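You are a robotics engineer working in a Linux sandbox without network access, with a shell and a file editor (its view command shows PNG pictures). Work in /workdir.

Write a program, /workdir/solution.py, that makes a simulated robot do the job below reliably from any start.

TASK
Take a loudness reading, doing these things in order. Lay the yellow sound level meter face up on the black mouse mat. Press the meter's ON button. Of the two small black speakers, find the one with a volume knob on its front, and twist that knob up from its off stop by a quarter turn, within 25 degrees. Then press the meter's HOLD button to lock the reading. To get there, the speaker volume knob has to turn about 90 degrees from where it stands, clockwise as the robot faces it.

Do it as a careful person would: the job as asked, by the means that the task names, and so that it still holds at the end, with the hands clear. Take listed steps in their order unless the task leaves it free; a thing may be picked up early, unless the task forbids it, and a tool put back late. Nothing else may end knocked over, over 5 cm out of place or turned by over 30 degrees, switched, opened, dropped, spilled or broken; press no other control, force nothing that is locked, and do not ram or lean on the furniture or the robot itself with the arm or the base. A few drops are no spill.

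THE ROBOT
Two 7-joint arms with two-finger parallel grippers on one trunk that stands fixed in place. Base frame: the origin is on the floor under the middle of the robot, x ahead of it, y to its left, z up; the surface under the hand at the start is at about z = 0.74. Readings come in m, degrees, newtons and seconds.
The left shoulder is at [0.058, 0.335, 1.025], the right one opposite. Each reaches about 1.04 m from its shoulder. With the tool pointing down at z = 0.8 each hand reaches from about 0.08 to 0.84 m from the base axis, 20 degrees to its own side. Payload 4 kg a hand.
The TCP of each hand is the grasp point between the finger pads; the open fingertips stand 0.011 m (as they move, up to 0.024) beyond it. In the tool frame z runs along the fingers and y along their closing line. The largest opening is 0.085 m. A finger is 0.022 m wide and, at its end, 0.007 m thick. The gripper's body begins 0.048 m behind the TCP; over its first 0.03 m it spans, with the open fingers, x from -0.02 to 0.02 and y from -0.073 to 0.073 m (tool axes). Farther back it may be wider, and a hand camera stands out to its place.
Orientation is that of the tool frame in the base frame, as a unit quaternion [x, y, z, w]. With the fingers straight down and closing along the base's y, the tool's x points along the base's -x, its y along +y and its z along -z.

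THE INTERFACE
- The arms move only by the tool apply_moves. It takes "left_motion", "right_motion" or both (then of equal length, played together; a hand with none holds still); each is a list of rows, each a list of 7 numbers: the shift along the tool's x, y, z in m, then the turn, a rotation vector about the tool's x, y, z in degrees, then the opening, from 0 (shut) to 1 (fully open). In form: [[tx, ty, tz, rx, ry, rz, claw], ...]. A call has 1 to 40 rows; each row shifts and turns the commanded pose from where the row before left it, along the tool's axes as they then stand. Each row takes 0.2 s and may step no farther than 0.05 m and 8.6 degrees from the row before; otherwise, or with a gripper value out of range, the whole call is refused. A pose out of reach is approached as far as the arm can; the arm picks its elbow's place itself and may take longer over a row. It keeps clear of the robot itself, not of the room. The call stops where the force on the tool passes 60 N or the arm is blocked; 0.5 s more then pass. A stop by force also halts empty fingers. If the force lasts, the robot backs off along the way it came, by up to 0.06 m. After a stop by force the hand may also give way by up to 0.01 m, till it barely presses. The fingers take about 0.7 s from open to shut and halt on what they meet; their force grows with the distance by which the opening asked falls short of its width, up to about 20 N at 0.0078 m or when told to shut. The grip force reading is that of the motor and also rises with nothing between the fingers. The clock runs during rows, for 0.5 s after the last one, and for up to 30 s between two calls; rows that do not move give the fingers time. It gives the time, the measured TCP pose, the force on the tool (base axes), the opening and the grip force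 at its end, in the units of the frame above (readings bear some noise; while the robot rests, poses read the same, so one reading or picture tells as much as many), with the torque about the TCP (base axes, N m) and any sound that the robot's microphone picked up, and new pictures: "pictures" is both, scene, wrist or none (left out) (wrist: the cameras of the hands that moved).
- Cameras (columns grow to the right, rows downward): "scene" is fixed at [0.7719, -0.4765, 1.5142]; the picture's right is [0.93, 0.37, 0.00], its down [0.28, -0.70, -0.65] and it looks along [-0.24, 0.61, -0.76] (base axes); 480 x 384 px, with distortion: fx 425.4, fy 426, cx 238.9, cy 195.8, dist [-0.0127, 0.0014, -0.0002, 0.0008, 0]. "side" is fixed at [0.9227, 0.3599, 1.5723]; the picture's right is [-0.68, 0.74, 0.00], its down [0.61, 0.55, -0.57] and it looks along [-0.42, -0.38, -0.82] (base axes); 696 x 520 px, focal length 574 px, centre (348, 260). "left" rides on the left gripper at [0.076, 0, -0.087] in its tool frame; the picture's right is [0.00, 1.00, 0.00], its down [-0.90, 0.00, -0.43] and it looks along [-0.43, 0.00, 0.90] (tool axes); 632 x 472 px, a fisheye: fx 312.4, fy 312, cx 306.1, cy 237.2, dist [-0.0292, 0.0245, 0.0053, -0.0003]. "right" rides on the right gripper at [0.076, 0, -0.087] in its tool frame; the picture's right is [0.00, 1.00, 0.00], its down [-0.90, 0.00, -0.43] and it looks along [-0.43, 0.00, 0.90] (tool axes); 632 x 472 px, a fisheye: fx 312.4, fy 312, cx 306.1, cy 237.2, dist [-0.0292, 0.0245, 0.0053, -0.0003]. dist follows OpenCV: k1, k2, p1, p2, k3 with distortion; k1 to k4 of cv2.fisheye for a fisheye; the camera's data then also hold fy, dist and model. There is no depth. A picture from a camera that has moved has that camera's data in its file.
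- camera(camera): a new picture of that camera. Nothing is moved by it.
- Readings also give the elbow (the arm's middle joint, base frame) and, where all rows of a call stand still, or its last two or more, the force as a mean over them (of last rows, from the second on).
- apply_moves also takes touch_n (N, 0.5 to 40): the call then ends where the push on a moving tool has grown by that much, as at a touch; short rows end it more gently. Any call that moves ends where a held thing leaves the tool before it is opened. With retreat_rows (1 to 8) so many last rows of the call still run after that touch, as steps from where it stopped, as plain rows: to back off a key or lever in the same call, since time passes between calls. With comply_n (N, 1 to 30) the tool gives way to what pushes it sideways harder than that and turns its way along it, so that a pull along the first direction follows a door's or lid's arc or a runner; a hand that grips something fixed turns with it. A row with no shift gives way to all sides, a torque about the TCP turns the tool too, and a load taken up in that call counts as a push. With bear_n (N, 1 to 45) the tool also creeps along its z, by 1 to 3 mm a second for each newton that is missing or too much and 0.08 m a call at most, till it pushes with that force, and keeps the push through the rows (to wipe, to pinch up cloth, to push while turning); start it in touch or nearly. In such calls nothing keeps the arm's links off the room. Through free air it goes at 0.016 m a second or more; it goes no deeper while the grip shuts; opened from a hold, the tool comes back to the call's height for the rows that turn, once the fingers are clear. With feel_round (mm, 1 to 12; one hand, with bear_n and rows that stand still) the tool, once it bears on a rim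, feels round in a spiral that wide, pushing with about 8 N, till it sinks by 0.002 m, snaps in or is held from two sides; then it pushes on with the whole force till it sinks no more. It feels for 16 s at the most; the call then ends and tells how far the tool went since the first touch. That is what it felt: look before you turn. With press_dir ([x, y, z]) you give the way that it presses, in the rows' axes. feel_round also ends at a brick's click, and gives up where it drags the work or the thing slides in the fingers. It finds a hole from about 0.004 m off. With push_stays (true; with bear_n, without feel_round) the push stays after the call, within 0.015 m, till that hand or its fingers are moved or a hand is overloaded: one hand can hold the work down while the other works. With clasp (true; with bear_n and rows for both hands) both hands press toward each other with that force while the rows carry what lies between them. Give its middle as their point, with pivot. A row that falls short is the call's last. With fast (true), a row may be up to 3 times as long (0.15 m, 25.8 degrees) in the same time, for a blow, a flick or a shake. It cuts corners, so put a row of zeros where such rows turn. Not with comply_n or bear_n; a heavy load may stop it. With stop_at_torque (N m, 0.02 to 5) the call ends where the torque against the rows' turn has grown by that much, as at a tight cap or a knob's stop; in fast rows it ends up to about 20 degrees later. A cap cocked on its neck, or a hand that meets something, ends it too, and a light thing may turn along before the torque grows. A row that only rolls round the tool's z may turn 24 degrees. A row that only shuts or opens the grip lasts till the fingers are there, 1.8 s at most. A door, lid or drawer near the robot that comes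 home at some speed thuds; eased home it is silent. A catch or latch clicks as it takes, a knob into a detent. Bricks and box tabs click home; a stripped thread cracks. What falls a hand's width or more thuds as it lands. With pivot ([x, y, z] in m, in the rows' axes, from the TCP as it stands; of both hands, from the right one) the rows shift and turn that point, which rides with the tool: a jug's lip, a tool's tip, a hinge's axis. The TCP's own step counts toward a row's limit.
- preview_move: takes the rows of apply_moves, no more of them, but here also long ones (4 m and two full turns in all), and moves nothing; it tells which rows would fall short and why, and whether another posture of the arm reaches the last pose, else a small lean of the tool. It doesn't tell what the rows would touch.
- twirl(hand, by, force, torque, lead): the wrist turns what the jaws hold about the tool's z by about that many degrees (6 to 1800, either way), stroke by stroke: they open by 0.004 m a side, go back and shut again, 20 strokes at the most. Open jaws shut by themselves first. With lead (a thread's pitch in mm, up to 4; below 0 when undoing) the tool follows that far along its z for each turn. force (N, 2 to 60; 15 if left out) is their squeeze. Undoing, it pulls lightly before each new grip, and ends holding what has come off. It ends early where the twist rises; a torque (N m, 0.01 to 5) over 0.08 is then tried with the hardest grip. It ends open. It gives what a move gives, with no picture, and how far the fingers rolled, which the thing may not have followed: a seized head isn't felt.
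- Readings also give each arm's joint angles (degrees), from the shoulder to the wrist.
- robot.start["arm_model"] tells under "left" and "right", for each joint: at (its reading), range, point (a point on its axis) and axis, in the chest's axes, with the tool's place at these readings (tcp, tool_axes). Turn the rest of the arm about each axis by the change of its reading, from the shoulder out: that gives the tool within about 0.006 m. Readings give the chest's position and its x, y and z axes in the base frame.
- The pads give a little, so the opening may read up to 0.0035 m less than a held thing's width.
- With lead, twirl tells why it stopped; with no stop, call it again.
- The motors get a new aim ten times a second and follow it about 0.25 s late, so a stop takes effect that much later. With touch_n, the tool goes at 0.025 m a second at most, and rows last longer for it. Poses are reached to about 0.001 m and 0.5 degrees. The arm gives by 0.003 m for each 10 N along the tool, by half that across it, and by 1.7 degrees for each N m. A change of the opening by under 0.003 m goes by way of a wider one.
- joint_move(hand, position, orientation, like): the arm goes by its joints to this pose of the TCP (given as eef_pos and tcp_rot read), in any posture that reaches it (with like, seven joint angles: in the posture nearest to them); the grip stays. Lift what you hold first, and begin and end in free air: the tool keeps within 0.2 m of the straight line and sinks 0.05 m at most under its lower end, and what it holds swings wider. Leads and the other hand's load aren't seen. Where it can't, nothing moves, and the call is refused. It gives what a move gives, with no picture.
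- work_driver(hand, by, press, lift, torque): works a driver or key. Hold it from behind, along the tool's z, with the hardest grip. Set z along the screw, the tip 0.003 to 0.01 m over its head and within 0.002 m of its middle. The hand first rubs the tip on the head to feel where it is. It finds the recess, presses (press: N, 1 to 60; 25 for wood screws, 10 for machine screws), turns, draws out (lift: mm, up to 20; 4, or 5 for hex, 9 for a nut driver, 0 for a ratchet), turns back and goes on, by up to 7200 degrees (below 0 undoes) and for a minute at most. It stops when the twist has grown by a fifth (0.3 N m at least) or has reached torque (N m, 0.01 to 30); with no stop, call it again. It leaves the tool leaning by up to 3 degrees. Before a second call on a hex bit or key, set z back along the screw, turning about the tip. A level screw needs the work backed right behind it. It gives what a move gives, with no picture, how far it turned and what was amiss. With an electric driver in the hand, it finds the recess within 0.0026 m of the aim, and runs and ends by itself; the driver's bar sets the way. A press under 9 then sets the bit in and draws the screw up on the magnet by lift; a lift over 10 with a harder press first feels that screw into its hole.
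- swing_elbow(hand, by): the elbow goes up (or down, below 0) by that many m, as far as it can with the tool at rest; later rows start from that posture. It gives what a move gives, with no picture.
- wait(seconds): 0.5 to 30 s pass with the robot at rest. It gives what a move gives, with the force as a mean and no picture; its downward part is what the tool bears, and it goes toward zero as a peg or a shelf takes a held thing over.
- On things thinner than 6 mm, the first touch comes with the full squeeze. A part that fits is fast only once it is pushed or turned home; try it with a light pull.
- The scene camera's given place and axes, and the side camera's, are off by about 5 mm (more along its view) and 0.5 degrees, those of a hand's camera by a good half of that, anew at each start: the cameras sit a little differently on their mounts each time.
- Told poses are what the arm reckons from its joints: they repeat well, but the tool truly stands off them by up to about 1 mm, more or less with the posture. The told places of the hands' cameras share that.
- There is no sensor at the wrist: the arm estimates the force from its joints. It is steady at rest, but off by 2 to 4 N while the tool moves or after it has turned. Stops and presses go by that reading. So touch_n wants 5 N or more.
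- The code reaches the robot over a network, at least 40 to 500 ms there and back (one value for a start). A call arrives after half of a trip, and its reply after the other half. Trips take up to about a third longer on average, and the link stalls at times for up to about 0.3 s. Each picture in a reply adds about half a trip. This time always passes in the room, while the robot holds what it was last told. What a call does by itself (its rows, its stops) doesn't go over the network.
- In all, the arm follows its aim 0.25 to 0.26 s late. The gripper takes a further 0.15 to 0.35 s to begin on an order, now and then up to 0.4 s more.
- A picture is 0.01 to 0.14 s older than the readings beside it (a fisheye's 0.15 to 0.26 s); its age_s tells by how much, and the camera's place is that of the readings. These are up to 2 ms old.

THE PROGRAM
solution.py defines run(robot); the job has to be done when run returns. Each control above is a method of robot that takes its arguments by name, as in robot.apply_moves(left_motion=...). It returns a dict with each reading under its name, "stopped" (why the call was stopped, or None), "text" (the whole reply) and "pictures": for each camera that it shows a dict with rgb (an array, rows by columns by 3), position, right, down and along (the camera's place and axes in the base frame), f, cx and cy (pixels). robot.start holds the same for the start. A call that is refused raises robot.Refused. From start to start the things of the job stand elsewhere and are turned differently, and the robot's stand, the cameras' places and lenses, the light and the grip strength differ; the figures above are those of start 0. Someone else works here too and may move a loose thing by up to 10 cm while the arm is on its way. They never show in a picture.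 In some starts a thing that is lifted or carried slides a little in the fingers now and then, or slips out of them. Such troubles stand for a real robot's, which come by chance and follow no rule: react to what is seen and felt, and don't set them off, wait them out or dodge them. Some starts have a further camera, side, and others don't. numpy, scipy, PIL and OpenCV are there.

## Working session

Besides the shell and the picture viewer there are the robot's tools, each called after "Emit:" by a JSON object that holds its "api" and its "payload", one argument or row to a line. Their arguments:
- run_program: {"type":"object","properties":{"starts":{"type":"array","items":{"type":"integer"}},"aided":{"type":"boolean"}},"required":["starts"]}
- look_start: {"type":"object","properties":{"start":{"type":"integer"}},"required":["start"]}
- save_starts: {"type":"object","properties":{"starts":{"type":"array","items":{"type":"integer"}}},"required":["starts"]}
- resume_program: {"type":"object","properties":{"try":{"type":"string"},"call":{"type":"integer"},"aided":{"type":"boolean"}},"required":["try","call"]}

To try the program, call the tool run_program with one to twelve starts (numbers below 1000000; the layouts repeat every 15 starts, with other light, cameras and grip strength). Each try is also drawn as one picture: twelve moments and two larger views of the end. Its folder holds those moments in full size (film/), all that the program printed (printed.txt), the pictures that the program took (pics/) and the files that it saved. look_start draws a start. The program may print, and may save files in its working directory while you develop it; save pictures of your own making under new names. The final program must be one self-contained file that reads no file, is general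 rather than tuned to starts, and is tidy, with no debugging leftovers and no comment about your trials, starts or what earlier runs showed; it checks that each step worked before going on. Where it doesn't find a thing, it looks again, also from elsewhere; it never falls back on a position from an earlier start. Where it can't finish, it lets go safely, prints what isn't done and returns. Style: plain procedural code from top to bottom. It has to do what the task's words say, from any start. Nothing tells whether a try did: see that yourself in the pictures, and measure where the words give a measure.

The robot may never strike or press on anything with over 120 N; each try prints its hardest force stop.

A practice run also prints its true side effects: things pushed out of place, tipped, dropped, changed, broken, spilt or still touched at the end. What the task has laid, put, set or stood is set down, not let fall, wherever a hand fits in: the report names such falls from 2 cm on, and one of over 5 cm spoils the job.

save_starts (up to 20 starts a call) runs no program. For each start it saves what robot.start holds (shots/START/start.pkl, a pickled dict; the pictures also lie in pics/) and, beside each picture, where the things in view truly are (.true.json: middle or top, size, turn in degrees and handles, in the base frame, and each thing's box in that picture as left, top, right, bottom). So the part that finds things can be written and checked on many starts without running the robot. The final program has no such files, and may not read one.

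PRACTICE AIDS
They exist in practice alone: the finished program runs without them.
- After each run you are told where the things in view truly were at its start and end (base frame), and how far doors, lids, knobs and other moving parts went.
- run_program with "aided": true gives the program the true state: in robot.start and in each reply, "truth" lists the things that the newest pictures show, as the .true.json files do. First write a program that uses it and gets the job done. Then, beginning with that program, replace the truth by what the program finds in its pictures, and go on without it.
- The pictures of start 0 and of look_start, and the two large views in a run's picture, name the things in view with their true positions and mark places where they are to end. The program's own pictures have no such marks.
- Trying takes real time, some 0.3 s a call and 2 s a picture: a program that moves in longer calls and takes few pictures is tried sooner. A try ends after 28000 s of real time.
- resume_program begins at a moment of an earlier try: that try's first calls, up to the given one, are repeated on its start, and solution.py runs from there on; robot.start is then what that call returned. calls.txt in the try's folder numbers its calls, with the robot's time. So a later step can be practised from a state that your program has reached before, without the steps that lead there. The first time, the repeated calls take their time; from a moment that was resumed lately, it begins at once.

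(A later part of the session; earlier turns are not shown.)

Emit:
{"api": "run_program", "payload": {
  "starts": [1,6,14]
}}

```text
start 1: the program ran to its end; ended at 188 s after 92 calls; force stops 0; side effects: none; picture: runs/006_start1/film.png
truly, at the start (base frame, m): sound level meter middle [0.306, -0.153, 0.754], turned 2.0 degrees; mouse mat middle [0.74, -0.069, 0.743], turned 175.0 degrees; meter power button middle [0.308, -0.197, 0.769], slid to -0.0 (shut 0.0, open 0.001); speaker volume knob middle [0.973, 0.002, 0.782], turned to 0.0 degrees (shut 0.0, open 270.0); meter hold button middle [0.307, -0.169, 0.769], slid to -0.0 (shut 0.0, open 0.001); computer mouse middle [0.4, -0.4, 0.759], turned -90.0 degrees; blue usb stick middle [0.565, -0.225, 0.744], turned 10.0 degrees; player volume knob middle [0.68, -0.306, 0.759], turned to 200.0 degrees (shut 0.0, open 270.0); play button middle [0.684, -0.278, 0.755], slid to -0.0 (shut 0.0, open 0.001); keyboard middle [0.615, 0.4, 0.753], turned -88.0 degrees; music player middle [0.71, -0.29, 0.747], turned -90.0 degrees; earbud cord middle [0.79, 0.154, 0.743]; yellow patch lead middle [0.707, -0.493, 0.743]; right earbud middle [0.805, 0.105, 0.752], turned -90.0 degrees; player lead mini plug middle [0.764, -0.274, 0.747], turned -90.0 degrees; left earbud middle [0.852, 0.203, 0.753], turned -90.0 degrees
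truly, at the end (base frame, m): sound level meter middle [0.687, -0.067, 0.758], turned -5.0 degrees; mouse mat middle [0.74, -0.069, 0.742], turned 175.0 degrees; meter power button middle [0.683, -0.111, 0.773], slid to -0.0 (shut 0.0, open 0.001); speaker volume knob middle [0.974, 0.002, 0.782], turned to 92.0 degrees (shut 0.0, open 270.0); meter hold button middle [0.685, -0.083, 0.773], slid to -0.0 (shut 0.0, open 0.001); computer mouse middle [0.4, -0.4, 0.759], turned -90.0 degrees; blue usb stick middle [0.565, -0.225, 0.744], turned 10.0 degrees; play button middle [0.684, -0.278, 0.755], slid to -0.0 (shut 0.0, open 0.001); player volume knob middle [0.68, -0.306, 0.759], turned to 200.0 degrees (shut 0.0, open 270.0); music player middle [0.71, -0.29, 0.747], turned -90.0 degrees; player lead mini plug middle [0.764, -0.274, 0.747], turned -90.0 degrees; right earbud middle [0.805, 0.105, 0.752], turned -90.0 degrees; yellow patch lead middle [0.707, -0.493, 0.743]; earbud cord middle [0.79, 0.154, 0.743]; player lead middle [0.87, -0.176, 0.742]; cord clip middle [0.822, 0.154, 0.744], turned -93.0 degrees
truly, parts that move: meter power button slides from 0 (shut) to 1 (open) mm: -0 at the start, -0 to -0 on the way, -0 at the end; speaker volume knob turns from 0 (shut) to 270 (open) degrees: 0 at the start, 0 to 92 on the way, 92 at the end; meter hold button slides from 0 (shut) to 1 (open) mm: -0 at the start, -0 to -0 on the way, -0 at the end; player volume knob turns from 0 (shut) to 270 (open) degrees: 200 at the start, 200 to 200 on the way, 200 at the end; play button slides from 0 (shut) to 1 (open) mm: -0 at the start, -0 to -0 on the way, -0 at the end; lamp arm turns from 0 (shut) to 70 (open) degrees: 0 at the start, 0 to 0 on the way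, 0 at the end; lamp button slides from 0 (shut) to 1 (open) mm: -0 at the start, -0 to -0 on the way, -0 at the end; fourth mixer level knob turns from 0 (shut) to 270 (open) degrees: 145 at the start, 145 to 145 on the way, 145 at the end
953, 0.0001, 0.7892] off 1.2mm 0.1 w=0.0368 g=0.0 F=[-0.7, 1.1, -2.0] q=[28, 88, -9, 30, -76, -36, 86] 
   t=155.0 l [0.9284, -0.0005, 0.7932] off 0.3mm 0.2 w=0.0368 g=0.1 F=[-1.8, 0.4, -2.1] q=[29, 84, -6, 41, -70, -37, 75] 
   t=156.4 l [0.9168, 0.0012, 0.8007] off 0.3mm 0.3 w=0.0368 g=0.0 F=[-2.3, -0.9, -0.3] q=[28, 80, -7, 50, -60, -36, 51] 
   knob [0.9696 0.0017 0.7829] 2.5 0.85 -49.832692440870915 [48.5  1.1 37.8]
   t=159.7 l [0.6596, 0.0021, 0.9602] off 1.0mm 0.0 w=0.0368 g=0.1 F=[1.0, -0.5, -2.6] q=[38, 44, -14, 104, -62, -59, 35] 
Done: turn the speaker's knob up a quarter turn.
   t=166.5 l [0.5798, -0.0687, 0.9797] off 0.8mm 0.2 w=0.0368 g=0.0 F=[0.4, -1.0, 0.6] q=[56, 41, 25, 65, -4, 61, -37] 
   t=168.1 l [0.5801, -0.0673, 0.9802] off 0.7mm 0.3 w=0.0852 g=0.1 F=[0.4, -0.2, -0.1] q=[56, 41, 25, 65, -5, 61, -37] 
   mat (array([ 0.74 , -0.068,  0.743]), np.float64(176.0)) 0.8447060585021973
   on mat [ 0.68699014 -0.08880064  0.7695    ] 0.02595561180200201
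   t=172.8 l [0.6573, -0.0882, 0.8495] off 0.8mm 0.4 w=0.0852 g=0.0 F=[1.5, 0.0, -0.1] q=[49, 58, 22, 55, -7, 54, -35] 
   meter (array([ 0.68730007, -0.08903016,  0.7695    ]), np.float64(85.53261971145425)) 0.9190540520081284
   display number 0.91668916 0.3002260544051072
   t=176.2 l [0.6573, -0.0883, 0.8498] off 0.3mm 0.0 w=0.0 g=17.8 F=[2.2, 0.9, -0.7] q=[49, 58, 22, 55, -7, 54, -35] 
   t=177.4 l [0.6877, -0.0831, 0.8107] off 0.3mm 0.2 w=0.0 g=17.6 F=[1.9, 1.6, -1.0] q=[46, 63, 21, 50, -8, 53, -35] 
   t=181.7 l [0.6881, -0.0831, 0.8205] off 13.5mm 0.1 w=0.0 g=17.7 F=[-2.3, -1.6, -0.9] q=[46, 63, 21, 49, -8, 54, -35] ['a touch in row 14; it went on from row 23', 'heard: click, click, click, click']
   t=182.8 l [0.6881, -0.0827, 0.8513] off 1.4mm 0.3 w=0.0 g=18.0 F=[-1.4, -1.2, 0.2] q=[45, 61, 21, 47, -8, 57, -34] 
   t=184.1 l [0.6574, -0.0896, 0.8494] off 0.8mm 0.2 w=0.0844 g=0.1 F=[0.1, -1.6, 0.1] q=[49, 58, 22, 55, -7, 53, -36] 
   meter (array([ 0.68444696, -0.08876321,  0.7695    ]), np.float64(85.49726243816492)) 0.9140904983011733
   display HOLD 0.06170339 0.13833166282331052
   t=186.8 l [0.6575, -0.0895, 0.9397] off 0.3mm 0.0 w=0.0852 g=0.0 F=[-1.2, 0.2, 1.3] q=[48, 53, 22, 47, -6, 66, -36] 
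   t=188.2 l [0.5794, -0.0676, 0.9801] off 0.7mm 0.2 w=0.0852 g=0.0 F=[-0.6, -1.2, 1.5] q=[55, 41, 23, 65, -3, 61, -38] 
   mat (array([ 0.74 , -0.068,  0.743]), np.float64(176.0)) 0.8384923934936523
   on mat [ 0.6834225  -0.08809153  0.7695    ] 0.02549833753536908
Done: press HOLD.

start 6: the program ran to its end; ended at 527 s after 373 calls; force stops 0; side effects: none; picture: runs/006_start6/film.png
truly, at the start (base frame, m): sound level meter middle [0.301, 0.136, 0.754], turned 51.0 degrees; mouse mat middle [0.661, 0.006, 0.741], turned -90.0 degrees; meter power button middle [0.335, 0.108, 0.769], slid to -0.0 (shut 0.0, open 0.001); speaker volume knob middle [0.923, 0.052, 0.782], turned to 0.0 degrees (shut 0.0, open 270.0); meter hold button middle [0.313, 0.126, 0.769], slid to -0.0 (shut 0.0, open 0.001); blue usb stick middle [0.515, -0.175, 0.744], turned 10.0 degrees; play button middle [0.634, -0.228, 0.755], slid to -0.0 (shut 0.0, open 0.001); player volume knob middle [0.63, -0.256, 0.759], turned to 200.0 degrees (shut 0.0, open 270.0); music player middle [0.66, -0.24, 0.747], turned -90.0 degrees; player lead mini plug middle [0.714, -0.224, 0.747], turned -90.0 degrees; keyboard middle [0.565, 0.45, 0.753], turned -88.0 degrees; charging plug middle [0.751, -0.275, 0.743], turned 95.0 degrees; computer mouse middle [0.35, -0.35, 0.759], turned -90.0 degrees; earbud cord middle [0.74, 0.204, 0.743]; player lead middle [0.82, -0.126, 0.742]; right earbud middle [0.755, 0.154, 0.752], turned -90.0 degrees
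truly, at the end (base frame, m): sound level meter middle [0.301, 0.136, 0.754], turned 51.0 degrees; mouse mat middle [0.661, 0.006, 0.741], turned -90.0 degrees; meter power button middle [0.335, 0.108, 0.769], slid to -0.0 (shut 0.0, open 0.001); speaker volume knob middle [0.923, 0.052, 0.782], turned to 0.0 degrees (shut 0.0, open 270.0); meter hold button middle [0.313, 0.126, 0.769], slid to -0.0 (shut 0.0, open 0.001); computer mouse middle [0.35, -0.35, 0.759], turned -90.0 degrees; yellow patch lead middle [0.657, -0.443, 0.743]; green patch lead middle [0.673, -0.575, 0.743]; player volume knob middle [0.63, -0.256, 0.759], turned to 200.0 degrees (shut 0.0, open 270.0); blue usb stick middle [0.515, -0.175, 0.744], turned 10.0 degrees; play button middle [0.634, -0.228, 0.755], slid to -0.0 (shut 0.0, open 0.001); left plug of the green patch lead middle [0.737, -0.534, 0.745], turned -108.0 degrees; right plug of the yellow patch lead middle [0.747, -0.472, 0.745], turned -100.0 degrees; music player middle [0.66, -0.24, 0.747], turned -90.0 degrees; left plug of the yellow patch lead middle [0.772, -0.413, 0.745], turned -78.0 degrees
truly, parts that move: meter power button slides from 0 (shut) to 1 (open) mm: -0 at the start, -0 to -0 on the way, -0 at the end; speaker volume knob turns from 0 (shut) to 270 (open) degrees: 0 at the start, 0 to 0 on the way, 0 at the end; meter hold button slides from 0 (shut) to 1 (open) mm: -0 at the start, -0 to -0 on the way, -0 at the end; play button slides from 0 (shut) to 1 (open) mm: -0 at the start, -0 to -0 on the way, -0 at the end; player volume knob turns from 0 (shut) to 270 (open) degrees: 200 at the start, 200 to 200 on the way, 200 at the end; earbud power button slides from 0 (shut) to 1 (open) mm: -0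 at the start, -0 to -0 on the way, -0 at the end
  t=500.4 l [0.3203, 0.1203, 0.9403] off 0.4mm 0.0 w=0.0853 g=0.1 F=[0.6, -0.5, 0.6] q=[-21, 56, -114, 132, -111, -79, 101] 
   t=502.0 l [0.3195, 0.1205, 0.9593] off 0.7mm 0.4 w=0.0853 g=0.0 F=[1.5, -0.3, -0.5] q=[-24, 66, -122, 128, -114, -85, 131] 
   t=503.6 l [0.3189, 0.1207, 0.8787] off 0.7mm 0.2 w=0.0853 g=0.1 F=[0.9, -0.9, -0.6] q=[-16, 62, -105, 139, -99, -76, 91] 
   meter (array([0.31884491, 0.1211292 , 0.7695    ]), np.float64(140.68461079241783)) 0.9637403580381656
   t=506.3 l [0.3186, 0.1207, 0.8178] off 0.5mm 0.1 w=0.0853 g=0.0 F=[1.2, -0.4, -0.3] q=[-11, 68, -93, 144, -85, -76, 83] 
   meter (array([0.31834947, 0.12151737, 0.7695    ]), np.float64(140.77777152544587)) 0.9539431469297915
   t=509.8 l [0.3201, 0.1201, 0.7776] off 9.9mm 0.6 w=0.0853 g=0.1 F=[-0.3, 0.3, 0.9] q=[-8, 74, -86, 145, -76, -77, 79] ['left hand out of reach, approached as far as the arm can: row 9 (row 9: joint 4 at its end (1 is at the shoulder); short by 0.006 m and 0.0 degrees)']
   t=511.6 l [0.3196, 0.1207, 0.9007] off 1.0mm 0.1 w=0.0853 g=0.2 F=[-1.5, -0.5, 1.1] q=[-18, 59, -108, 136, -104, -76, 96] 
   t=514.4 l [0.3197, 0.1208, 0.9393] off 0.7mm 0.1 w=0.0853 g=0.1 F=[-1.1, 0.0, -1.1] q=[-21, 56, -114, 132, -111, -79, 101] 
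   t=516.0 l [0.32, 0.1202, 0.9596] off 1.2mm 0.3 w=0.0853 g=0.0 F=[-1.2, 0.1, -0.3] q=[-24, 66, -122, 128, -114, -84, 132] 
   t=517.7 l [0.3172, 0.121, 0.8789] off 1.7mm 0.2 w=0.0853 g=0.1 F=[0.0, -0.9, 0.0] q=[-16, 61, -105, 139, -99, -76, 91] 
   meter (array([0.31885458, 0.12134884, 0.7695    ]), np.float64(140.74187063294568)) 0.9686110283335596
   t=520.3 l [0.3182, 0.1212, 0.8174] off 0.9mm 0.3 w=0.0853 g=0.0 F=[-0.6, -0.9, 0.9] q=[-11, 68, -93, 144, -85, -76, 83] 
   meter (array([0.3185107 , 0.12140086, 0.7695    ]), np.float64(140.7868244966928)) 0.9552124982645896
   t=523.9 l [0.3205, 0.1194, 0.7776] off 10.0mm 0.3 w=0.0853 g=0.1 F=[-0.1, 0.0, -0.7] q=[-8, 74, -86, 145, -76, -78, 79] ['left hand out of reach, approached as far as the arm can: row 9 (row 9: joint 4 at its end (1 is at the shoulder); short by 0.006 m and 1.0 degrees)']
   t=525.7 l [0.3213, 0.119, 0.9009] off 1.3mm 0.3 w=0.0853 g=0.0 F=[0.5, 0.8, -1.0] q=[-18, 59, -107, 136, -104, -76, 95] 
Stopped: the meter did not come to lie on the mat.
Not done: lay the meter on the mat; press ON; turn the speaker's knob up a quarter turn; press HOLD.
   t=527.1 l [0.3213, 0.1186, 0.98] off 0.4mm 0.3 w=0.0853 g=0.1 F=[-0.4, 0.6, -1.1] q=[-23, 54, -119, 126, -116, -82, 105]

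start 14: the program ran to its end; ended at 271 s after 245 calls; force stops 0; side effects: none; picture: runs/006_start14/film.png
truly, at the start (base frame, m): sound level meter middle [0.286, 0.217, 0.754], turned -128.0 degrees; mouse mat middle [0.661, 0.056, 0.741], turned -90.0 degrees; meter power button middle [0.251, 0.244, 0.769], slid to -0.0 (shut 0.0, open 0.001); speaker volume knob middle [0.923, 0.102, 0.782], turned to 0.0 degrees (shut 0.0, open 270.0); meter hold button middle [0.273, 0.227, 0.769], slid to -0.0 (shut 0.0, open 0.001); keyboard middle [0.565, 0.5, 0.753], turned -88.0 degrees; earbud cord middle [0.74, 0.254, 0.743]; left earbud middle [0.802, 0.302, 0.753], turned -90.0 degrees; cord clip middle [0.773, 0.254, 0.744], turned -93.0 degrees; blue usb stick middle [0.515, -0.125, 0.744], turned 10.0 degrees; black headphones middle [0.784, 0.6, 0.783], turned -90.0 degrees; earbud cord middle [0.799, 0.252, 0.744]; right earbud middle [0.755, 0.204, 0.752], turned -90.0 degrees; earbud cord middle [0.835, 0.259, 0.742]; sponge middle [0.688, 0.74, 0.756]; computer mouse middle [0.35, -0.3, 0.759], turned -90.0 degrees
truly, at the end (base frame, m): sound level meter middle [0.286, 0.217, 0.754], turned -128.0 degrees; mouse mat middle [0.661, 0.056, 0.741], turned -90.0 degrees; meter power button middle [0.251, 0.244, 0.769], slid to -0.0 (shut 0.0, open 0.001); speaker volume knob middle [0.923, 0.102, 0.782], turned to 0.0 degrees (shut 0.0, open 270.0); meter hold button middle [0.273, 0.227, 0.769], slid to -0.0 (shut 0.0, open 0.001); computer mouse middle [0.35, -0.3, 0.759], turned -90.0 degrees; yellow patch lead middle [0.657, -0.393, 0.743]; green patch lead middle [0.673, -0.525, 0.743]; left plug of the green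 patch lead middle [0.737, -0.484, 0.745], turned -108.0 degrees; right plug of the yellow patch lead middle [0.747, -0.422, 0.745], turned -100.0 degrees; player volume knob middle [0.63, -0.206, 0.759], turned to 200.0 degrees (shut 0.0, open 270.0); blue usb stick middle [0.515, -0.125, 0.744], turned 10.0 degrees; play button middle [0.634, -0.178, 0.755], slid to -0.0 (shut 0.0, open 0.001)
truly, parts that move: meter power button slides from 0 (shut) to 1 (open) mm: -0 at the start, -0 to -0 on the way, -0 at the end; speaker volume knob turns from 0 (shut) to 270 (open) degrees: 0 at the start, 0 to 0 on the way, 0 at the end; meter hold button slides from 0 (shut) to 1 (open) mm: -0 at the start, -0 to -0 on the way, -0 at the end; play button slides from 0 (shut) to 1 (open) mm: -0 at the start, -0 to -0 on the way, -0 at the end; player volume knob turns from 0 (shut) to 270 (open) degrees: 200 at the start, 200 to 200 on the way, 200 at the end
.1 F=[0.6, -2.9, 0.7] q=[-93, -37, -67, 145, -62, 64, 110] ['left hand out of reach, approached as far as the arm can: row 5 (row 5: joint 4 at its end (1 is at the shoulder); short by 0.013 m and 2.0 degrees)']
   meter (array([0.26627283, 0.23299793, 0.7695    ]), np.float64(-37.53791966143315)) 0.9713907356967981
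   t=254.9 l [0.2968, 0.2118, 0.9399] off 0.9mm 0.3 w=0.0853 g=0.0 F=[1.0, -3.8, -0.4] q=[-85, -38, -56, 140, -54, 70, 102] 
   t=256.3 l [0.2813, 0.2213, 0.9598] off 0.4mm 0.2 w=0.0853 g=0.0 F=[0.6, -3.0, -2.2] q=[-83, -28, -56, 136, -46, 70, 116] 
   t=257.5 l [0.2742, 0.2261, 0.9167] off 39.7mm 12.8 w=0.0853 g=0.0 F=[1.4, -2.0, -0.1] q=[-81, -27, -59, 145, -52, 57, 108] ['left hand out of reach, approached as far as the arm can: row 3 (row 3: joint 4 at its end (1 is at the shoulder); short by 0.019 m and 6.0 degrees)']
   meter (array([0.26830633, 0.23140147, 0.7695    ]), np.float64(-37.492543221310704)) 0.9681410475654343
   t=260.9 l [0.2741, 0.2261, 0.9404] off 0.4mm 0.2 w=0.0853 g=0.1 F=[1.5, -1.9, -2.2] q=[-77, -29, -51, 142, -48, 64, 104] 
   t=262.3 l [0.2721, 0.2295, 0.9603] off 1.3mm 0.3 w=0.0853 g=0.1 F=[0.8, -1.2, -1.2] q=[-75, -24, -50, 137, -42, 66, 112] 
   t=263.4 l [0.2701, 0.2298, 0.9198] off 41.9mm 14.0 w=0.0853 g=0.0 F=[1.3, -2.8, -1.0] q=[-83, -28, -56, 145, -52, 60, 111] ['left hand out of reach, approached as far as the arm can: row 3 (row 3: joint 4 at its end (1 is at the shoulder); short by 0.022 m and 7.0 degrees)']
   meter (array([0.26787789, 0.23106384, 0.7695    ]), np.float64(-37.51156109612507)) 0.9671805766561815
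   t=266.8 l [0.2705, 0.2302, 0.9397] off 0.6mm 0.0 w=0.0853 g=0.0 F=[1.2, -3.1, -2.9] q=[-79, -30, -50, 142, -48, 65, 108] 
   t=268.0 l [0.269, 0.2303, 0.9601] off 0.2mm 0.3 w=0.0853 g=0.1 F=[1.6, -1.8, -2.8] q=[-76, -25, -50, 137, -43, 68, 114] 
   t=269.2 l [0.2683, 0.2305, 0.9201] off 42.1mm 13.9 w=0.0853 g=0.0 F=[0.6, -2.8, -2.6] q=[-82, -29, -56, 145, -51, 61, 110] ['left hand out of reach, approached as far as the arm can: row 3 (row 3: joint 4 at its end (1 is at the shoulder); short by 0.022 m and 7.0 degrees)']
   meter (array([0.26790292, 0.23076645, 0.7695    ]), np.float64(-37.49432102687527)) 0.9638195783554074
Stopped: the meter did not come to lie on the mat.
Not done: lay the meter on the mat; press ON; turn the speaker's knob up a quarter turn; press HOLD.
   t=271.4 l [0.2681, 0.2303, 0.9802] off 0.3mm 0.2 w=0.0853 g=0.0 F=[0.9, -3.3, -2.0] q=[-75, -34, -42, 136, -43, 76, 103]
```

```bash
cd /workdir && ls && cat build.sh && wc -l parts/*.py && cat parts/a_head.py parts/c_motion.py
```

```text
D.pkl
__pycache__
build.sh
cam.py
dev.py
ff2.py
fingerfit.py
kin.py
mont.py
parts
pics
runs
shots
solution.py
sp1.py
start0
t1.py
t2.py
t3.py
t4.py
tools.py
v
cd /workdir; (cat parts/a_head.py; echo "DBG = {}"; cat parts/b_vision.py parts/b2_speaker.py parts/c_motion.py parts/d_steps.py) > solution.py; python3 -m py_compile solution.py
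   62 parts/a_head.py
   82 parts/b2_speaker.py
  267 parts/b_vision.py
  104 parts/c_motion.py
  415 parts/d_steps.py
   80 parts/x_try.py
 1010 total
"""Take a loudness reading: meter onto the mat, ON, speaker knob a quarter turn up, HOLD.

Lengths are in metres and angles in degrees. A pose is a position and a rotation matrix whose
columns are the thing's axes in the base frame.
"""
import cv2
import numpy as np
from scipy.ndimage import map_coordinates
from scipy.optimize import minimize
from scipy.spatial.transform import Rotation

UP = np.array([0.0, 0.0, 1.0])
DESK_Z = 0.74
SIDE = {"left": 1, "right": -1}
OTHER = {"left": "right", "right": "left"}

# The arm and its gripper.
SHOULDER = np.array([0.058, 0.335, 1.025])
WRIST_TO_TCP = 0.31
WRIST_REACH = 0.715
FULL_OPENING = 0.085
SHUT_TIP = 0.024
# Outline of one open fingertip as the hand camera sees it, in the tool frame.
FINGER_OUTLINE = np.array([
    [0.011, 0.0506, -0.002], [0.011, 0.0484, 0.0078], [0.011, 0.0408, 0.0078],
    [0.0055, 0.0422, 0.0103], [0.0, 0.0422, 0.011], [-0.0055, 0.0422, 0.0103],
    [-0.011, 0.0422, 0.010], [-0.011, 0.0429, -0.015]])

# The mat: its frame lies in its middle, x along the long side.
MAT_HALF = np.array([0.134, 0.1115])
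MAT_THICKNESS = 0.003

# The meter: its frame lies in the middle of its face, x toward the microphone.
METER_WIDTH = 0.052
METER_HEIGHT = 0.028
METER_HALF_BODY = 0.060
MICROPHONE_X = 0.110
DISPLAY_X = 0.0302
BUTTON_X = {"ON": -0.022, "HOLD": 0.006}
BUTTON_HEIGHT = 0.002

# The speaker: its frame lies in the middle of the knob's face, x to the right, z out of it.
SPEAKER_LEAN = 8.6
KNOB_Z = DESK_Z + 0.043
KNOB_WIDTH = 0.023
KNOB_DEPTH = 0.009

# How the work is done.
WORK_LEAN = 20.0
KNOB_LEAN = 70.0
TRAVEL_Z = 0.98
CARRY_LIFT = 0.03
METER_SQUEEZE = METER_WIDTH - 0.010
KNOB_GAP = 0.036
KNOB_BITE = 0.006
KNOB_TURN = 90.0
STROKE_ROLLS = (-30.0, 15.0)
# Elbow-up joint angles for a hand that points down, ahead, or waits at its own side.
POSTURE_DOWN = [30, 25, 0, 95, 0, 45, -40]
POSTURE_AHEAD = [20, 50, 0, 110, -40, -50, 20]
POSTURE_ASIDE = [-20, 15, 0, 100, 0, 65, 90]


# ---------------------------------------------------------------- moving and looking

def attitude(yaw, lean):
    """Tool pointing down, turned by yaw, its tail leaning away from the camera's side by lean."""
    return turn("z", yaw) @ turn("y", lean) @ np.diag([-1.0, 1.0, -1.0])


def tool_pose(rig, hand):
    """The hand's pose as last read."""
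    now = rig["reading"]
    return np.array(now[hand + "_eef_pos"]), Rotation.from_quat(now[hand + "_tcp_rot"]).as_matrix()


def width(rig, hand):
    """The hand's opening as last read."""
    return rig["reading"][hand + "_gripper_width"]


def difference(pose, other):
    """Distance and angle between two poses."""
    return (np.linalg.norm(pose[0] - other[0]),
            np.degrees(Rotation.from_matrix(pose[1].T @ other[1]).magnitude()))


def stretch(hand, pose):
    """How far the wrist has to be from the shoulder for this tool pose."""
    return np.linalg.norm(pose[0] - WRIST_TO_TCP * pose[1][:, 2] - SHOULDER * [1, SIDE[hand], 1])


def line(start, goal, step=0.03, turn_step=7.0):
    """Evenly spaced poses from start (left out) to goal."""
    distance, angle = difference(start, goal)
    count = max(1, int(np.ceil(max(distance / step, angle / turn_step))))
    twist = Rotation.from_matrix(start[1].T @ goal[1]).as_rotvec()
    return [(start[0] + (goal[0] - start[0]) * share,
             start[1] @ Rotation.from_rotvec(twist * share).as_matrix())
            for share in np.arange(1, count + 1) / count]


def follow(rig, hand, poses, opening, **options):
    """Lead the hand through poses at this opening; gives why it stopped early, or None."""
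    rows = []
    for before, after in zip([tool_pose(rig, hand)] + poses, poses):
        shift = before[1].T @ (after[0] - before[0])
        twist = Rotation.from_matrix(before[1].T @ after[1]).as_rotvec(degrees=True)
        rows.append([*shift.tolist(), *twist.tolist(), min(1.0, opening / FULL_OPENING)])
    for first in range(0, len(rows), 40):
        motion = {hand + "_motion": rows[first:first + 40]}
        rig["reading"] = rig["robot"].apply_moves(**motion, **options)
        trace(rig, hand, poses[-1])
        if rig["reading"]["stopped"]:
            break
    return rig["reading"]["stopped"]


def glide(rig, hand, goal, opening, step=0.03, **options):
    """Move straight to a pose and settle there; tells whether the hand arrived undisturbed."""
    stopped = follow(rig, hand, line(tool_pose(rig, hand), goal, step) + [goal], opening, **options)
    distance, angle = difference(tool_pose(rig, hand), goal)
    return not stopped and distance < 0.005 and angle < 3


def set_opening(rig, hand, opening):
    """Open or shut the fingers with the hand at rest."""
    follow(rig, hand, [tool_pose(rig, hand)] * 3, opening)


def swing(rig, hand, goal, like):
    """Go by the joints to a pose in free air, in the posture nearest to like."""
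    rig["reading"] = rig["robot"].joint_move(
        hand=hand, position=goal[0].tolist(),
        orientation=Rotation.from_matrix(goal[1]).as_quat().tolist(), like=like)
    trace(rig, hand, goal)


def prepare(rig, camera, picture):
    """A picture ready for measuring; a hand camera's place is corrected by its fingertips."""
    picture = dict(picture, smooth=cv2.GaussianBlur(picture["rgb"].astype(np.float32), (0, 0), 0.8))
    if camera in SIDE:
        position, rotation = picture["tool"] = tool_pose(rig, camera)
        picture["width"] = width(rig, camera)
        mount, clearness = rig["mounts"].get(camera, (None, 0.65))
        if clearness < 0.95 and picture["width"] > FULL_OPENING - 0.001:
            found = find_mount(picture)
            print("   mount", camera, (found[0] * 1000).round(1), found[1])
            if found[1] > clearness:
                mount, clearness = rig["mounts"][camera] = found
        if mount is not None:
            picture["position"] = position + rotation @ mount
    return picture


def look(rig, camera):
    """A new picture from this camera."""
    reply = rig["robot"].camera(camera=camera)
    return prepare(rig, camera, reply["pictures"][camera])


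def trace(rig, hand, goal):
    r = rig["reading"]
    extra = [l for l in r["text"].split("\n") if not l.startswith(("left_", "right_", "clock", "chest", "left joints", "right joints"))]
    d = difference(tool_pose(rig, hand), goal)
    print(f"   t={r['clock']} {hand[0]} {r[hand+'_eef_pos']} off {d[0]*1e3:.1f}mm {d[1]:.1f} w={r[hand+'_gripper_width']} g={r[hand+'_gripper_force']} F={r[hand+'_force']} q={np.round(r[hand+'_joint angles']).astype(int).tolist()}", extra or "")
```

```bash
cd /workdir && cat parts/d_steps.py
```

```text
def rise(rig, hand, z):
    """Lift the hand straight up to this height, unless it is there already."""
    position, rotation = tool_pose(rig, hand)
    if position[2] < z - 0.01:
        glide(rig, hand, (np.array([*position[:2], z]), rotation), width(rig, hand))


def travel(rig, hand, goal, like=POSTURE_DOWN):
    """Bring a hand, open and empty, to a pose high over the desk; the other one waits aside."""
    if rig["hand"] != hand:
        other = OTHER[hand]
        aside = np.array([0.40, 0.48 * SIDE[other], TRAVEL_Z]), attitude(45 * SIDE[other], 0)
        rise(rig, other, TRAVEL_Z - 0.04)
        swing(rig, other, aside, POSTURE_ASIDE)
        rig["hand"] = hand
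    rise(rig, hand, TRAVEL_Z - 0.04)
    if like is not rig["posture"].get(hand):
        swing(rig, hand, goal, like)
        rig["posture"] = {hand: like}
    require(glide(rig, hand, goal, FULL_OPENING), "the hand did not get to its viewpoint")


def require(condition, trouble):
    """Give up the job, saying why, unless the condition holds."""
    if not condition:
        raise RuntimeError(trouble)


def hand_for(rig, poses_of):
    """A hand that reaches all its poses, the one at work by preference. None if neither does."""
    first = rig["hand"] or "left"
    for hand in (first, OTHER[first]):
        if all(stretch(hand, pose) < WRIST_REACH for pose in poses_of(hand)):
            return hand
    return None


def room_pictures(rig):
    """New pictures from the fixed cameras."""
    return [look(rig, camera) for camera in rig["fixed cameras"]]


def survey(rig, find, what):
    """Look for a thing from where the cameras are, then from several places over the desk."""
    for place in (None, (0.44, 0.0, 0), (0.52, 0.0, 20), (0.46, 0.25, 10), (0.46, -0.25, 10)):
        if place is not None:
            view = np.array([*place[:2], 1.05]), attitude(180, place[2])
            travel(rig, hand_for(rig, lambda hand: [view]), view)
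        found = find([look(rig, rig["hand"] or "left")] + room_pictures(rig))
        if found is not None:
            return found
    raise RuntimeError(f"the {what} was not found")


def spot_meter(pictures):
    """The meter's pose from the first of these pictures that shows it well, or None."""
    for picture in pictures:
        meter, likeness = find_meter(picture)
        if likeness > 0.7:
            return meter
    return None


# ---------------------------------------------------------------- step 1: the meter onto the mat

def inspect_mat(rig):
    """Look straight down on the mat and note where it lies; gives the hand camera's picture."""
    for _ in range(4):
        view = np.array([*rig["mat"][0][:2] - [0.16, 0], TRAVEL_Z]), attitude(180, WORK_LEAN)
        hand = hand_for(rig, lambda hand: [view])
        require(hand, "the mat is out of reach")
        travel(rig, hand, view)
        picture = look(rig, hand)
        mat = find_mat([picture])
        print("   mat", mat and (mat[0], heading(mat[1])), DBG["mat"])
        if mat is not None:
            rig["mat"] = mat
            return picture
        rig["mat"] = survey(rig, find_mat, "mouse mat")
    raise RuntimeError("the mouse mat could not be made out from above")


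def grip_on(meter, hand):
    """Tool pose for holding the meter across its body, turned the way this wrist turns freely."""
    middle = 115 * SIDE[hand]
    yaw = middle + wrap(heading(meter[1]) - middle, 180)
    return np.array([*meter[0][:2], DESK_Z + METER_HEIGHT]), attitude(yaw, WORK_LEAN)


def carried(meter, grip, tool):
    """Where the meter is when the tool that took it at the pose grip stands at the pose tool."""
    rotation = tool[1] @ grip[1].T
    return tool[0] + rotation @ (meter[0] - grip[0]), rotation @ meter[1]


def plan_release(meter, grip, mat, hand):
    """Tool pose that lays the meter crosswise on the mat's near half, or None if out of reach."""
    skew = wrap(heading(mat[1]), 90)
    rotation = attitude(90 * SIDE[hand] + skew, WORK_LEAN)
    along = (rotation @ grip[1].T @ meter[1])[:, 0]
    middle = mat[0] - along * (MICROPHONE_X - METER_HALF_BODY) / 2 + METER_HEIGHT * UP
    for nearer in (0.035, 0.05, 0.065, 0.08):
        release = middle - nearer * turn("z", skew)[:, 0], rotation
        if (stretch(hand, release) < WRIST_REACH
                and margin_on_mat(carried(meter, grip, release), mat) > 0.015):
            return release
    return None


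def above(pose, height):
    """The same pose, higher up."""
    return pose[0] + height * UP, pose[1]


def holds_meter(rig, hand):
    """Whether the squeezing fingers are kept apart by the meter."""
    return abs(width(rig, hand) - METER_WIDTH) < 0.005


def grasp_meter(rig, meter):
    """Close in on the meter, looking again at each stage, and grip it.

    Gives the meter's pose as gripped, or None with the hand open and raised.
    """
    def reached(hand):
        grip = grip_on(meter, hand)
        release = plan_release(meter, grip, rig["mat"], hand)
        return [above(grip, 0.11), release or (np.full(3, np.inf), grip[1])]

    hand = hand_for(rig, reached)
    require(hand, "neither hand reaches both the meter and the mat")
    grip = grip_on(meter, hand)
    halfway = (tool_pose(rig, hand)[0] + grip[0]) / 2
    travel(rig, hand, (np.array([*halfway[:2], TRAVEL_Z - 0.02]), attitude(115 * SIDE[hand], WORK_LEAN)))
    for height in (0.11, 0.05):
        arrived = glide(rig, hand, above(grip, height), FULL_OPENING)
        meter, likeness = find_meter(look(rig, hand))
        print("   meter", meter and (meter[0], heading(meter[1])), likeness)
        if not arrived or likeness < 0.8:
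            break
        yaw = heading(-grip[1])
        aim = grip
        grip = (np.array([*meter[0][:2], grip[0][2]]),
                attitude(yaw + wrap(heading(meter[1]) - yaw, 180), WORK_LEAN))
        distance, angle = difference(aim, grip)
        if distance > (0.04 if height > 0.1 else 0.008) or angle > (20 if height > 0.1 else 5):
            break
    else:
        if glide(rig, hand, grip, FULL_OPENING, step=0.005, touch_n=10):
            set_opening(rig, hand, METER_SQUEEZE)
            if holds_meter(rig, hand):
                rig["holding"] = True
                return meter
            set_opening(rig, hand, FULL_OPENING)
    rise(rig, hand, DESK_Z + 0.16)
    return None


def set_down(rig, hand):
    """Lower the meter until it is felt to rest, let go and lift the hand off it."""
    for _ in range(3):
        position, rotation = tool_pose(rig, hand)
        if not holds_meter(rig, hand):
            break
        lowest = np.array([*position[:2], DESK_Z + METER_HEIGHT - 0.004]), rotation
        follow(rig, hand, line((position, rotation), lowest, 0.002), METER_SQUEEZE, touch_n=7)
        z = tool_pose(rig, hand)[0][2]
        if z < DESK_Z + METER_HEIGHT + MAT_THICKNESS + 0.002 or z > position[2] - 0.0015:
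            break
    set_opening(rig, hand, FULL_OPENING)
    rig["holding"] = False
    rise(rig, hand, DESK_Z + 0.16)


def carry_meter(rig, meter):
    """Take the gripped meter to the mat, low over the desk, and set it down there."""
    hand = rig["hand"]
    grip = tool_pose(rig, hand)
    glide(rig, hand, above(grip, CARRY_LIFT), METER_SQUEEZE, step=0.01)
    for _ in range(3):
        release = plan_release(meter, grip, rig["mat"], hand)
        if release is None or not holds_meter(rig, hand):
            break
        if not glide(rig, hand, above(release, CARRY_LIFT - MAT_THICKNESS), METER_SQUEEZE, step=0.02):
            continue
        mat = find_mat([look(rig, hand)] + room_pictures(rig))
        print("   mat", mat and (mat[0], heading(mat[1]), margin_on_mat(carried(meter, grip, release), mat)), DBG["mat"])
        if mat is None or margin_on_mat(carried(meter, grip, release), mat) > 0.005:
            break
        rig["mat"] = mat
    if not holds_meter(rig, hand):
        print("The meter slipped out of the fingers.")
    set_down(rig, hand)


def lay_meter(rig):
    """Put the meter on the mat, unless it lies there, and see it there from above."""
    if rig["mat"] is None:
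        rig["mat"] = survey(rig, find_mat, "mouse mat")
    for _ in range(8):
        meter = spot_meter([inspect_mat(rig)])
        if meter is not None and margin_on_mat(meter, rig["mat"]) > 0.004:
            print("   on mat", meter[0], margin_on_mat(meter, rig["mat"]))
            rig["meter"] = meter
            return
        for _ in range(4):
            meter = grasp_meter(rig, meter or survey(rig, spot_meter, "sound level meter"))
            if meter is not None:
                carry_meter(rig, meter)
                break
    raise RuntimeError("the meter did not come to lie on the mat")


# ---------------------------------------------------------------- steps 2 and 4: the buttons

def view_meter(rig):
    """Look at the meter on the mat from close by, note its pose and read its display."""
    for _ in range(4):
        view = np.array([*rig["meter"][0][:2] - [0.03, 0], DESK_Z + 0.11]), attitude(180, WORK_LEAN)
        hand = hand_for(rig, lambda hand: [view])
        require(hand, "the meter is out of reach")
        if hand != rig["hand"]:
            travel(rig, hand, (np.array([*view[0][:2] - [0.1, 0], TRAVEL_Z]), view[1]))
        glide(rig, hand, view, FULL_OPENING)
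        picture = look(rig, hand)
        meter, likeness = find_meter(picture)
        print("   meter", meter and (meter[0], heading(meter[1])), likeness)
        if likeness > 0.8 and difference(meter, rig["meter"])[0] < 0.015:
            rig["meter"] = meter
            shown = read_display(picture, meter)
            print("   display", shown, DBG["tall"], DBG["off"])
            return shown
        lay_meter(rig)
    raise RuntimeError("the meter's display could not be seen")


def push_button(rig, name):
    """Push one of the meter's buttons with the shut fingertips and come straight back up."""
    hand = rig["hand"]
    position, rotation = rig["meter"]
    z = DESK_Z + MAT_THICKNESS + METER_HEIGHT + BUTTON_HEIGHT + SHUT_TIP
    touch = (np.array([*(position + BUTTON_X[name] * rotation[:, 0])[:2], z]),
             attitude(180, WORK_LEAN))
    set_opening(rig, hand, 0)
    if glide(rig, hand, above(touch, 0.014), 0):
        down = line(tool_pose(rig, hand), above(touch, -0.012), 0.0012)
        follow(rig, hand, down + [above(touch, -0.006), above(touch, 0.01)], 0,
               touch_n=8, retreat_rows=2)
    rise(rig, hand, DESK_Z + 0.11)


def press_until(rig, name, before, after):
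    """Press a button while the display shows before, until it shows after."""
    for _ in range(4):
        shown = view_meter(rig)
        if shown != before:
            break
        push_button(rig, name)
    else:
        shown = view_meter(rig)
    require(shown == after, f"the display shows {shown} where it should show {after}")


def switch_on(rig):
    press_until(rig, "ON", "OFF", "number")


def lock_reading(rig):
    lay_meter(rig)
    press_until(rig, "HOLD", "number", "HOLD")
    lay_meter(rig)


# ---------------------------------------------------------------- step 3: the speaker's knob

def at_knob(knob, roll, back, high=0.0):
    """Tool pose with the fingertips this far before the knob's face, rolled about its axis.

    The tool dips more steeply than the axis does, which keeps its body off the desk.
    """
    axis = -knob[1][:, 2]
    rotation = (Rotation.from_rotvec(axis * roll, degrees=True).as_matrix()
                @ attitude(heading(knob[1]) - 90, KNOB_LEAN))
    return knob[0] - axis * back - rotation[:, 2] * SHUT_TIP + high * UP, rotation


def find_knob(rig):
    """Look along the back of the desk for the speaker that has a knob with a pointer."""
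    for x, y in ((0.62, 0.05), (0.70, 0.0), (0.64, 0.3), (0.64, -0.3)):
        view = np.array([x, y, TRAVEL_Z - 0.02]), attitude(180, KNOB_LEAN - 5)
        hand = hand_for(rig, lambda hand: [view])
        travel(rig, hand, view, POSTURE_AHEAD)
        picture = look(rig, hand)
        place = search_speaker(picture)
        if place is not None:
            knob, likeness = fit_speaker([picture], standing([*place, 0]))
            print("   speaker", place, DBG["search"], knob[0], heading(knob[1]) + 90, likeness)
            if likeness > 0.6:
                return standing([*place[:2], KNOB_Z, 0])
    raise RuntimeError("no speaker with a knob was found")


def refit_knob(rig, knob):
    """The knob's pose and pointer in a new picture, or None where it is not found in its place."""
    picture = look(rig, rig["hand"])
    fitted, likeness = fit_speaker([picture], knob)
    pointer = read_pointer(picture, fitted)
    print("   knob", fitted[0].round(4), round(heading(fitted[1]) + 90, 1), round(likeness, 2), pointer, np.round(DBG["pointer"], 1))
    if likeness < 0.6 or pointer is None or abs(fitted[0][2] - KNOB_Z) > 0.015:
        return None
    return fitted, pointer


def stroke(rig, knob, degrees, bite):
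    """Grip the knob, turn it by so much, let go and back off; tells whether it was gripped."""
    hand = rig["hand"]
    low, high = STROKE_ROLLS if hand == "left" else -np.flip(STROKE_ROLLS)
    first = (low + high - degrees) / 2
    roll, gripped = first, False
    if glide(rig, hand, at_knob(knob, roll, 0.012), KNOB_GAP, step=0.01):
        if glide(rig, hand, at_knob(knob, roll, -bite), KNOB_GAP, step=0.003, touch_n=6):
            set_opening(rig, hand, KNOB_WIDTH - 0.010)
            gripped = abs(width(rig, hand) - KNOB_WIDTH) < 0.004
            if gripped:
                rolls = np.linspace(first, first + degrees, int(abs(degrees) / 5) + 2)[1:]
                follow(rig, hand, [at_knob(knob, r, -bite) for r in rolls], KNOB_WIDTH - 0.010)
            set_opening(rig, hand, KNOB_GAP)
    position, rotation = tool_pose(rig, hand)
    glide(rig, hand, (position + 0.025 * knob[1][:, 2], rotation), KNOB_GAP, step=0.008)
    return gripped


def approach_knob(rig):
    """Find the knob and bring a hand up to it in stages; gives its pose and its pointer."""
    for _ in range(3):
        knob = find_knob(rig)
        hand = hand_for(rig, lambda hand: [at_knob(knob, 0, -KNOB_BITE)])
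        require(hand, "the speaker's knob is out of reach")
        travel(rig, hand, at_knob(knob, 0, 0.25, 0.13), POSTURE_AHEAD)
        for back, high, opening in ((0.11, 0.03, FULL_OPENING), (0.03, 0.005, KNOB_GAP)):
            arrived = glide(rig, hand, at_knob(knob, 0, back, high), opening, step=0.02)
            seen = refit_knob(rig, knob) if arrived else None
            if seen is None:
                break
            knob = seen[0]
        else:
            return seen
        leave_knob(rig)
    raise RuntimeError("the speaker's knob could not be made out from close by")


def leave_knob(rig):
    """Draw the hand back and up from the speaker."""
    hand = rig["hand"]
    position, rotation = tool_pose(rig, hand)
    glide(rig, hand, (np.array([min(position[0], 0.66), position[1], TRAVEL_Z - 0.02]), rotation),
          width(rig, hand))


def turn_knob(rig):
    """Turn the knob up by a quarter turn, stroke by stroke, going by its pointer."""
    knob, pointer = approach_knob(rig)
    goal = pointer + KNOB_TURN
    bite = KNOB_BITE
    widest = STROKE_ROLLS[1] - STROKE_ROLLS[0]
    for _ in range(8):
        missing = wrap(goal - pointer)
        if abs(missing) < 10:
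            leave_knob(rig)
            return
        degrees = float(np.clip(missing, -widest, widest))
        gripped = stroke(rig, knob, degrees, bite)
        glide(rig, rig["hand"], at_knob(knob, 0, 0.03, 0.005), KNOB_GAP, step=0.01)
        seen = refit_knob(rig, knob)
        if seen is None:
            leave_knob(rig)
            seen = approach_knob(rig)
        knob, pointer = seen
    leave_knob(rig)
    raise RuntimeError("the knob did not follow the fingers")


# ---------------------------------------------------------------- the job

def let_go(rig):
    """After a failure: put down or let go of what is held, and draw the hand clear."""
    hand = rig["hand"]
    if hand is None:
        return
    if rig["holding"]:
        set_down(rig, hand)
    elif rig["posture"].get(hand) is POSTURE_AHEAD:
        set_opening(rig, hand, max(KNOB_GAP, width(rig, hand)))
        leave_knob(rig)
    rise(rig, hand, TRAVEL_Z)


def run(robot):
    rig = {"robot": robot, "reading": robot.start, "hand": None, "posture": {}, "holding": False,
           "mounts": {}, "mat": None, "meter": None,
           "fixed cameras": [name for name in robot.start["pictures"] if name not in SIDE]}
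    steps = [("lay the meter on the mat", lay_meter),
             ("press ON", switch_on),
             ("turn the speaker's knob up a quarter turn", turn_knob),
             ("press HOLD", lock_reading)]
    for number, (name, step) in enumerate(steps):
        try:
            step(rig)
        except (RuntimeError, robot.Refused) as trouble:
            print(f"Stopped: {trouble}.")
            print("Not done: " + "; ".join(name for name, _ in steps[number:]) + ".")
            let_go(rig)
            return
        print(f"Done: {name}.")
```

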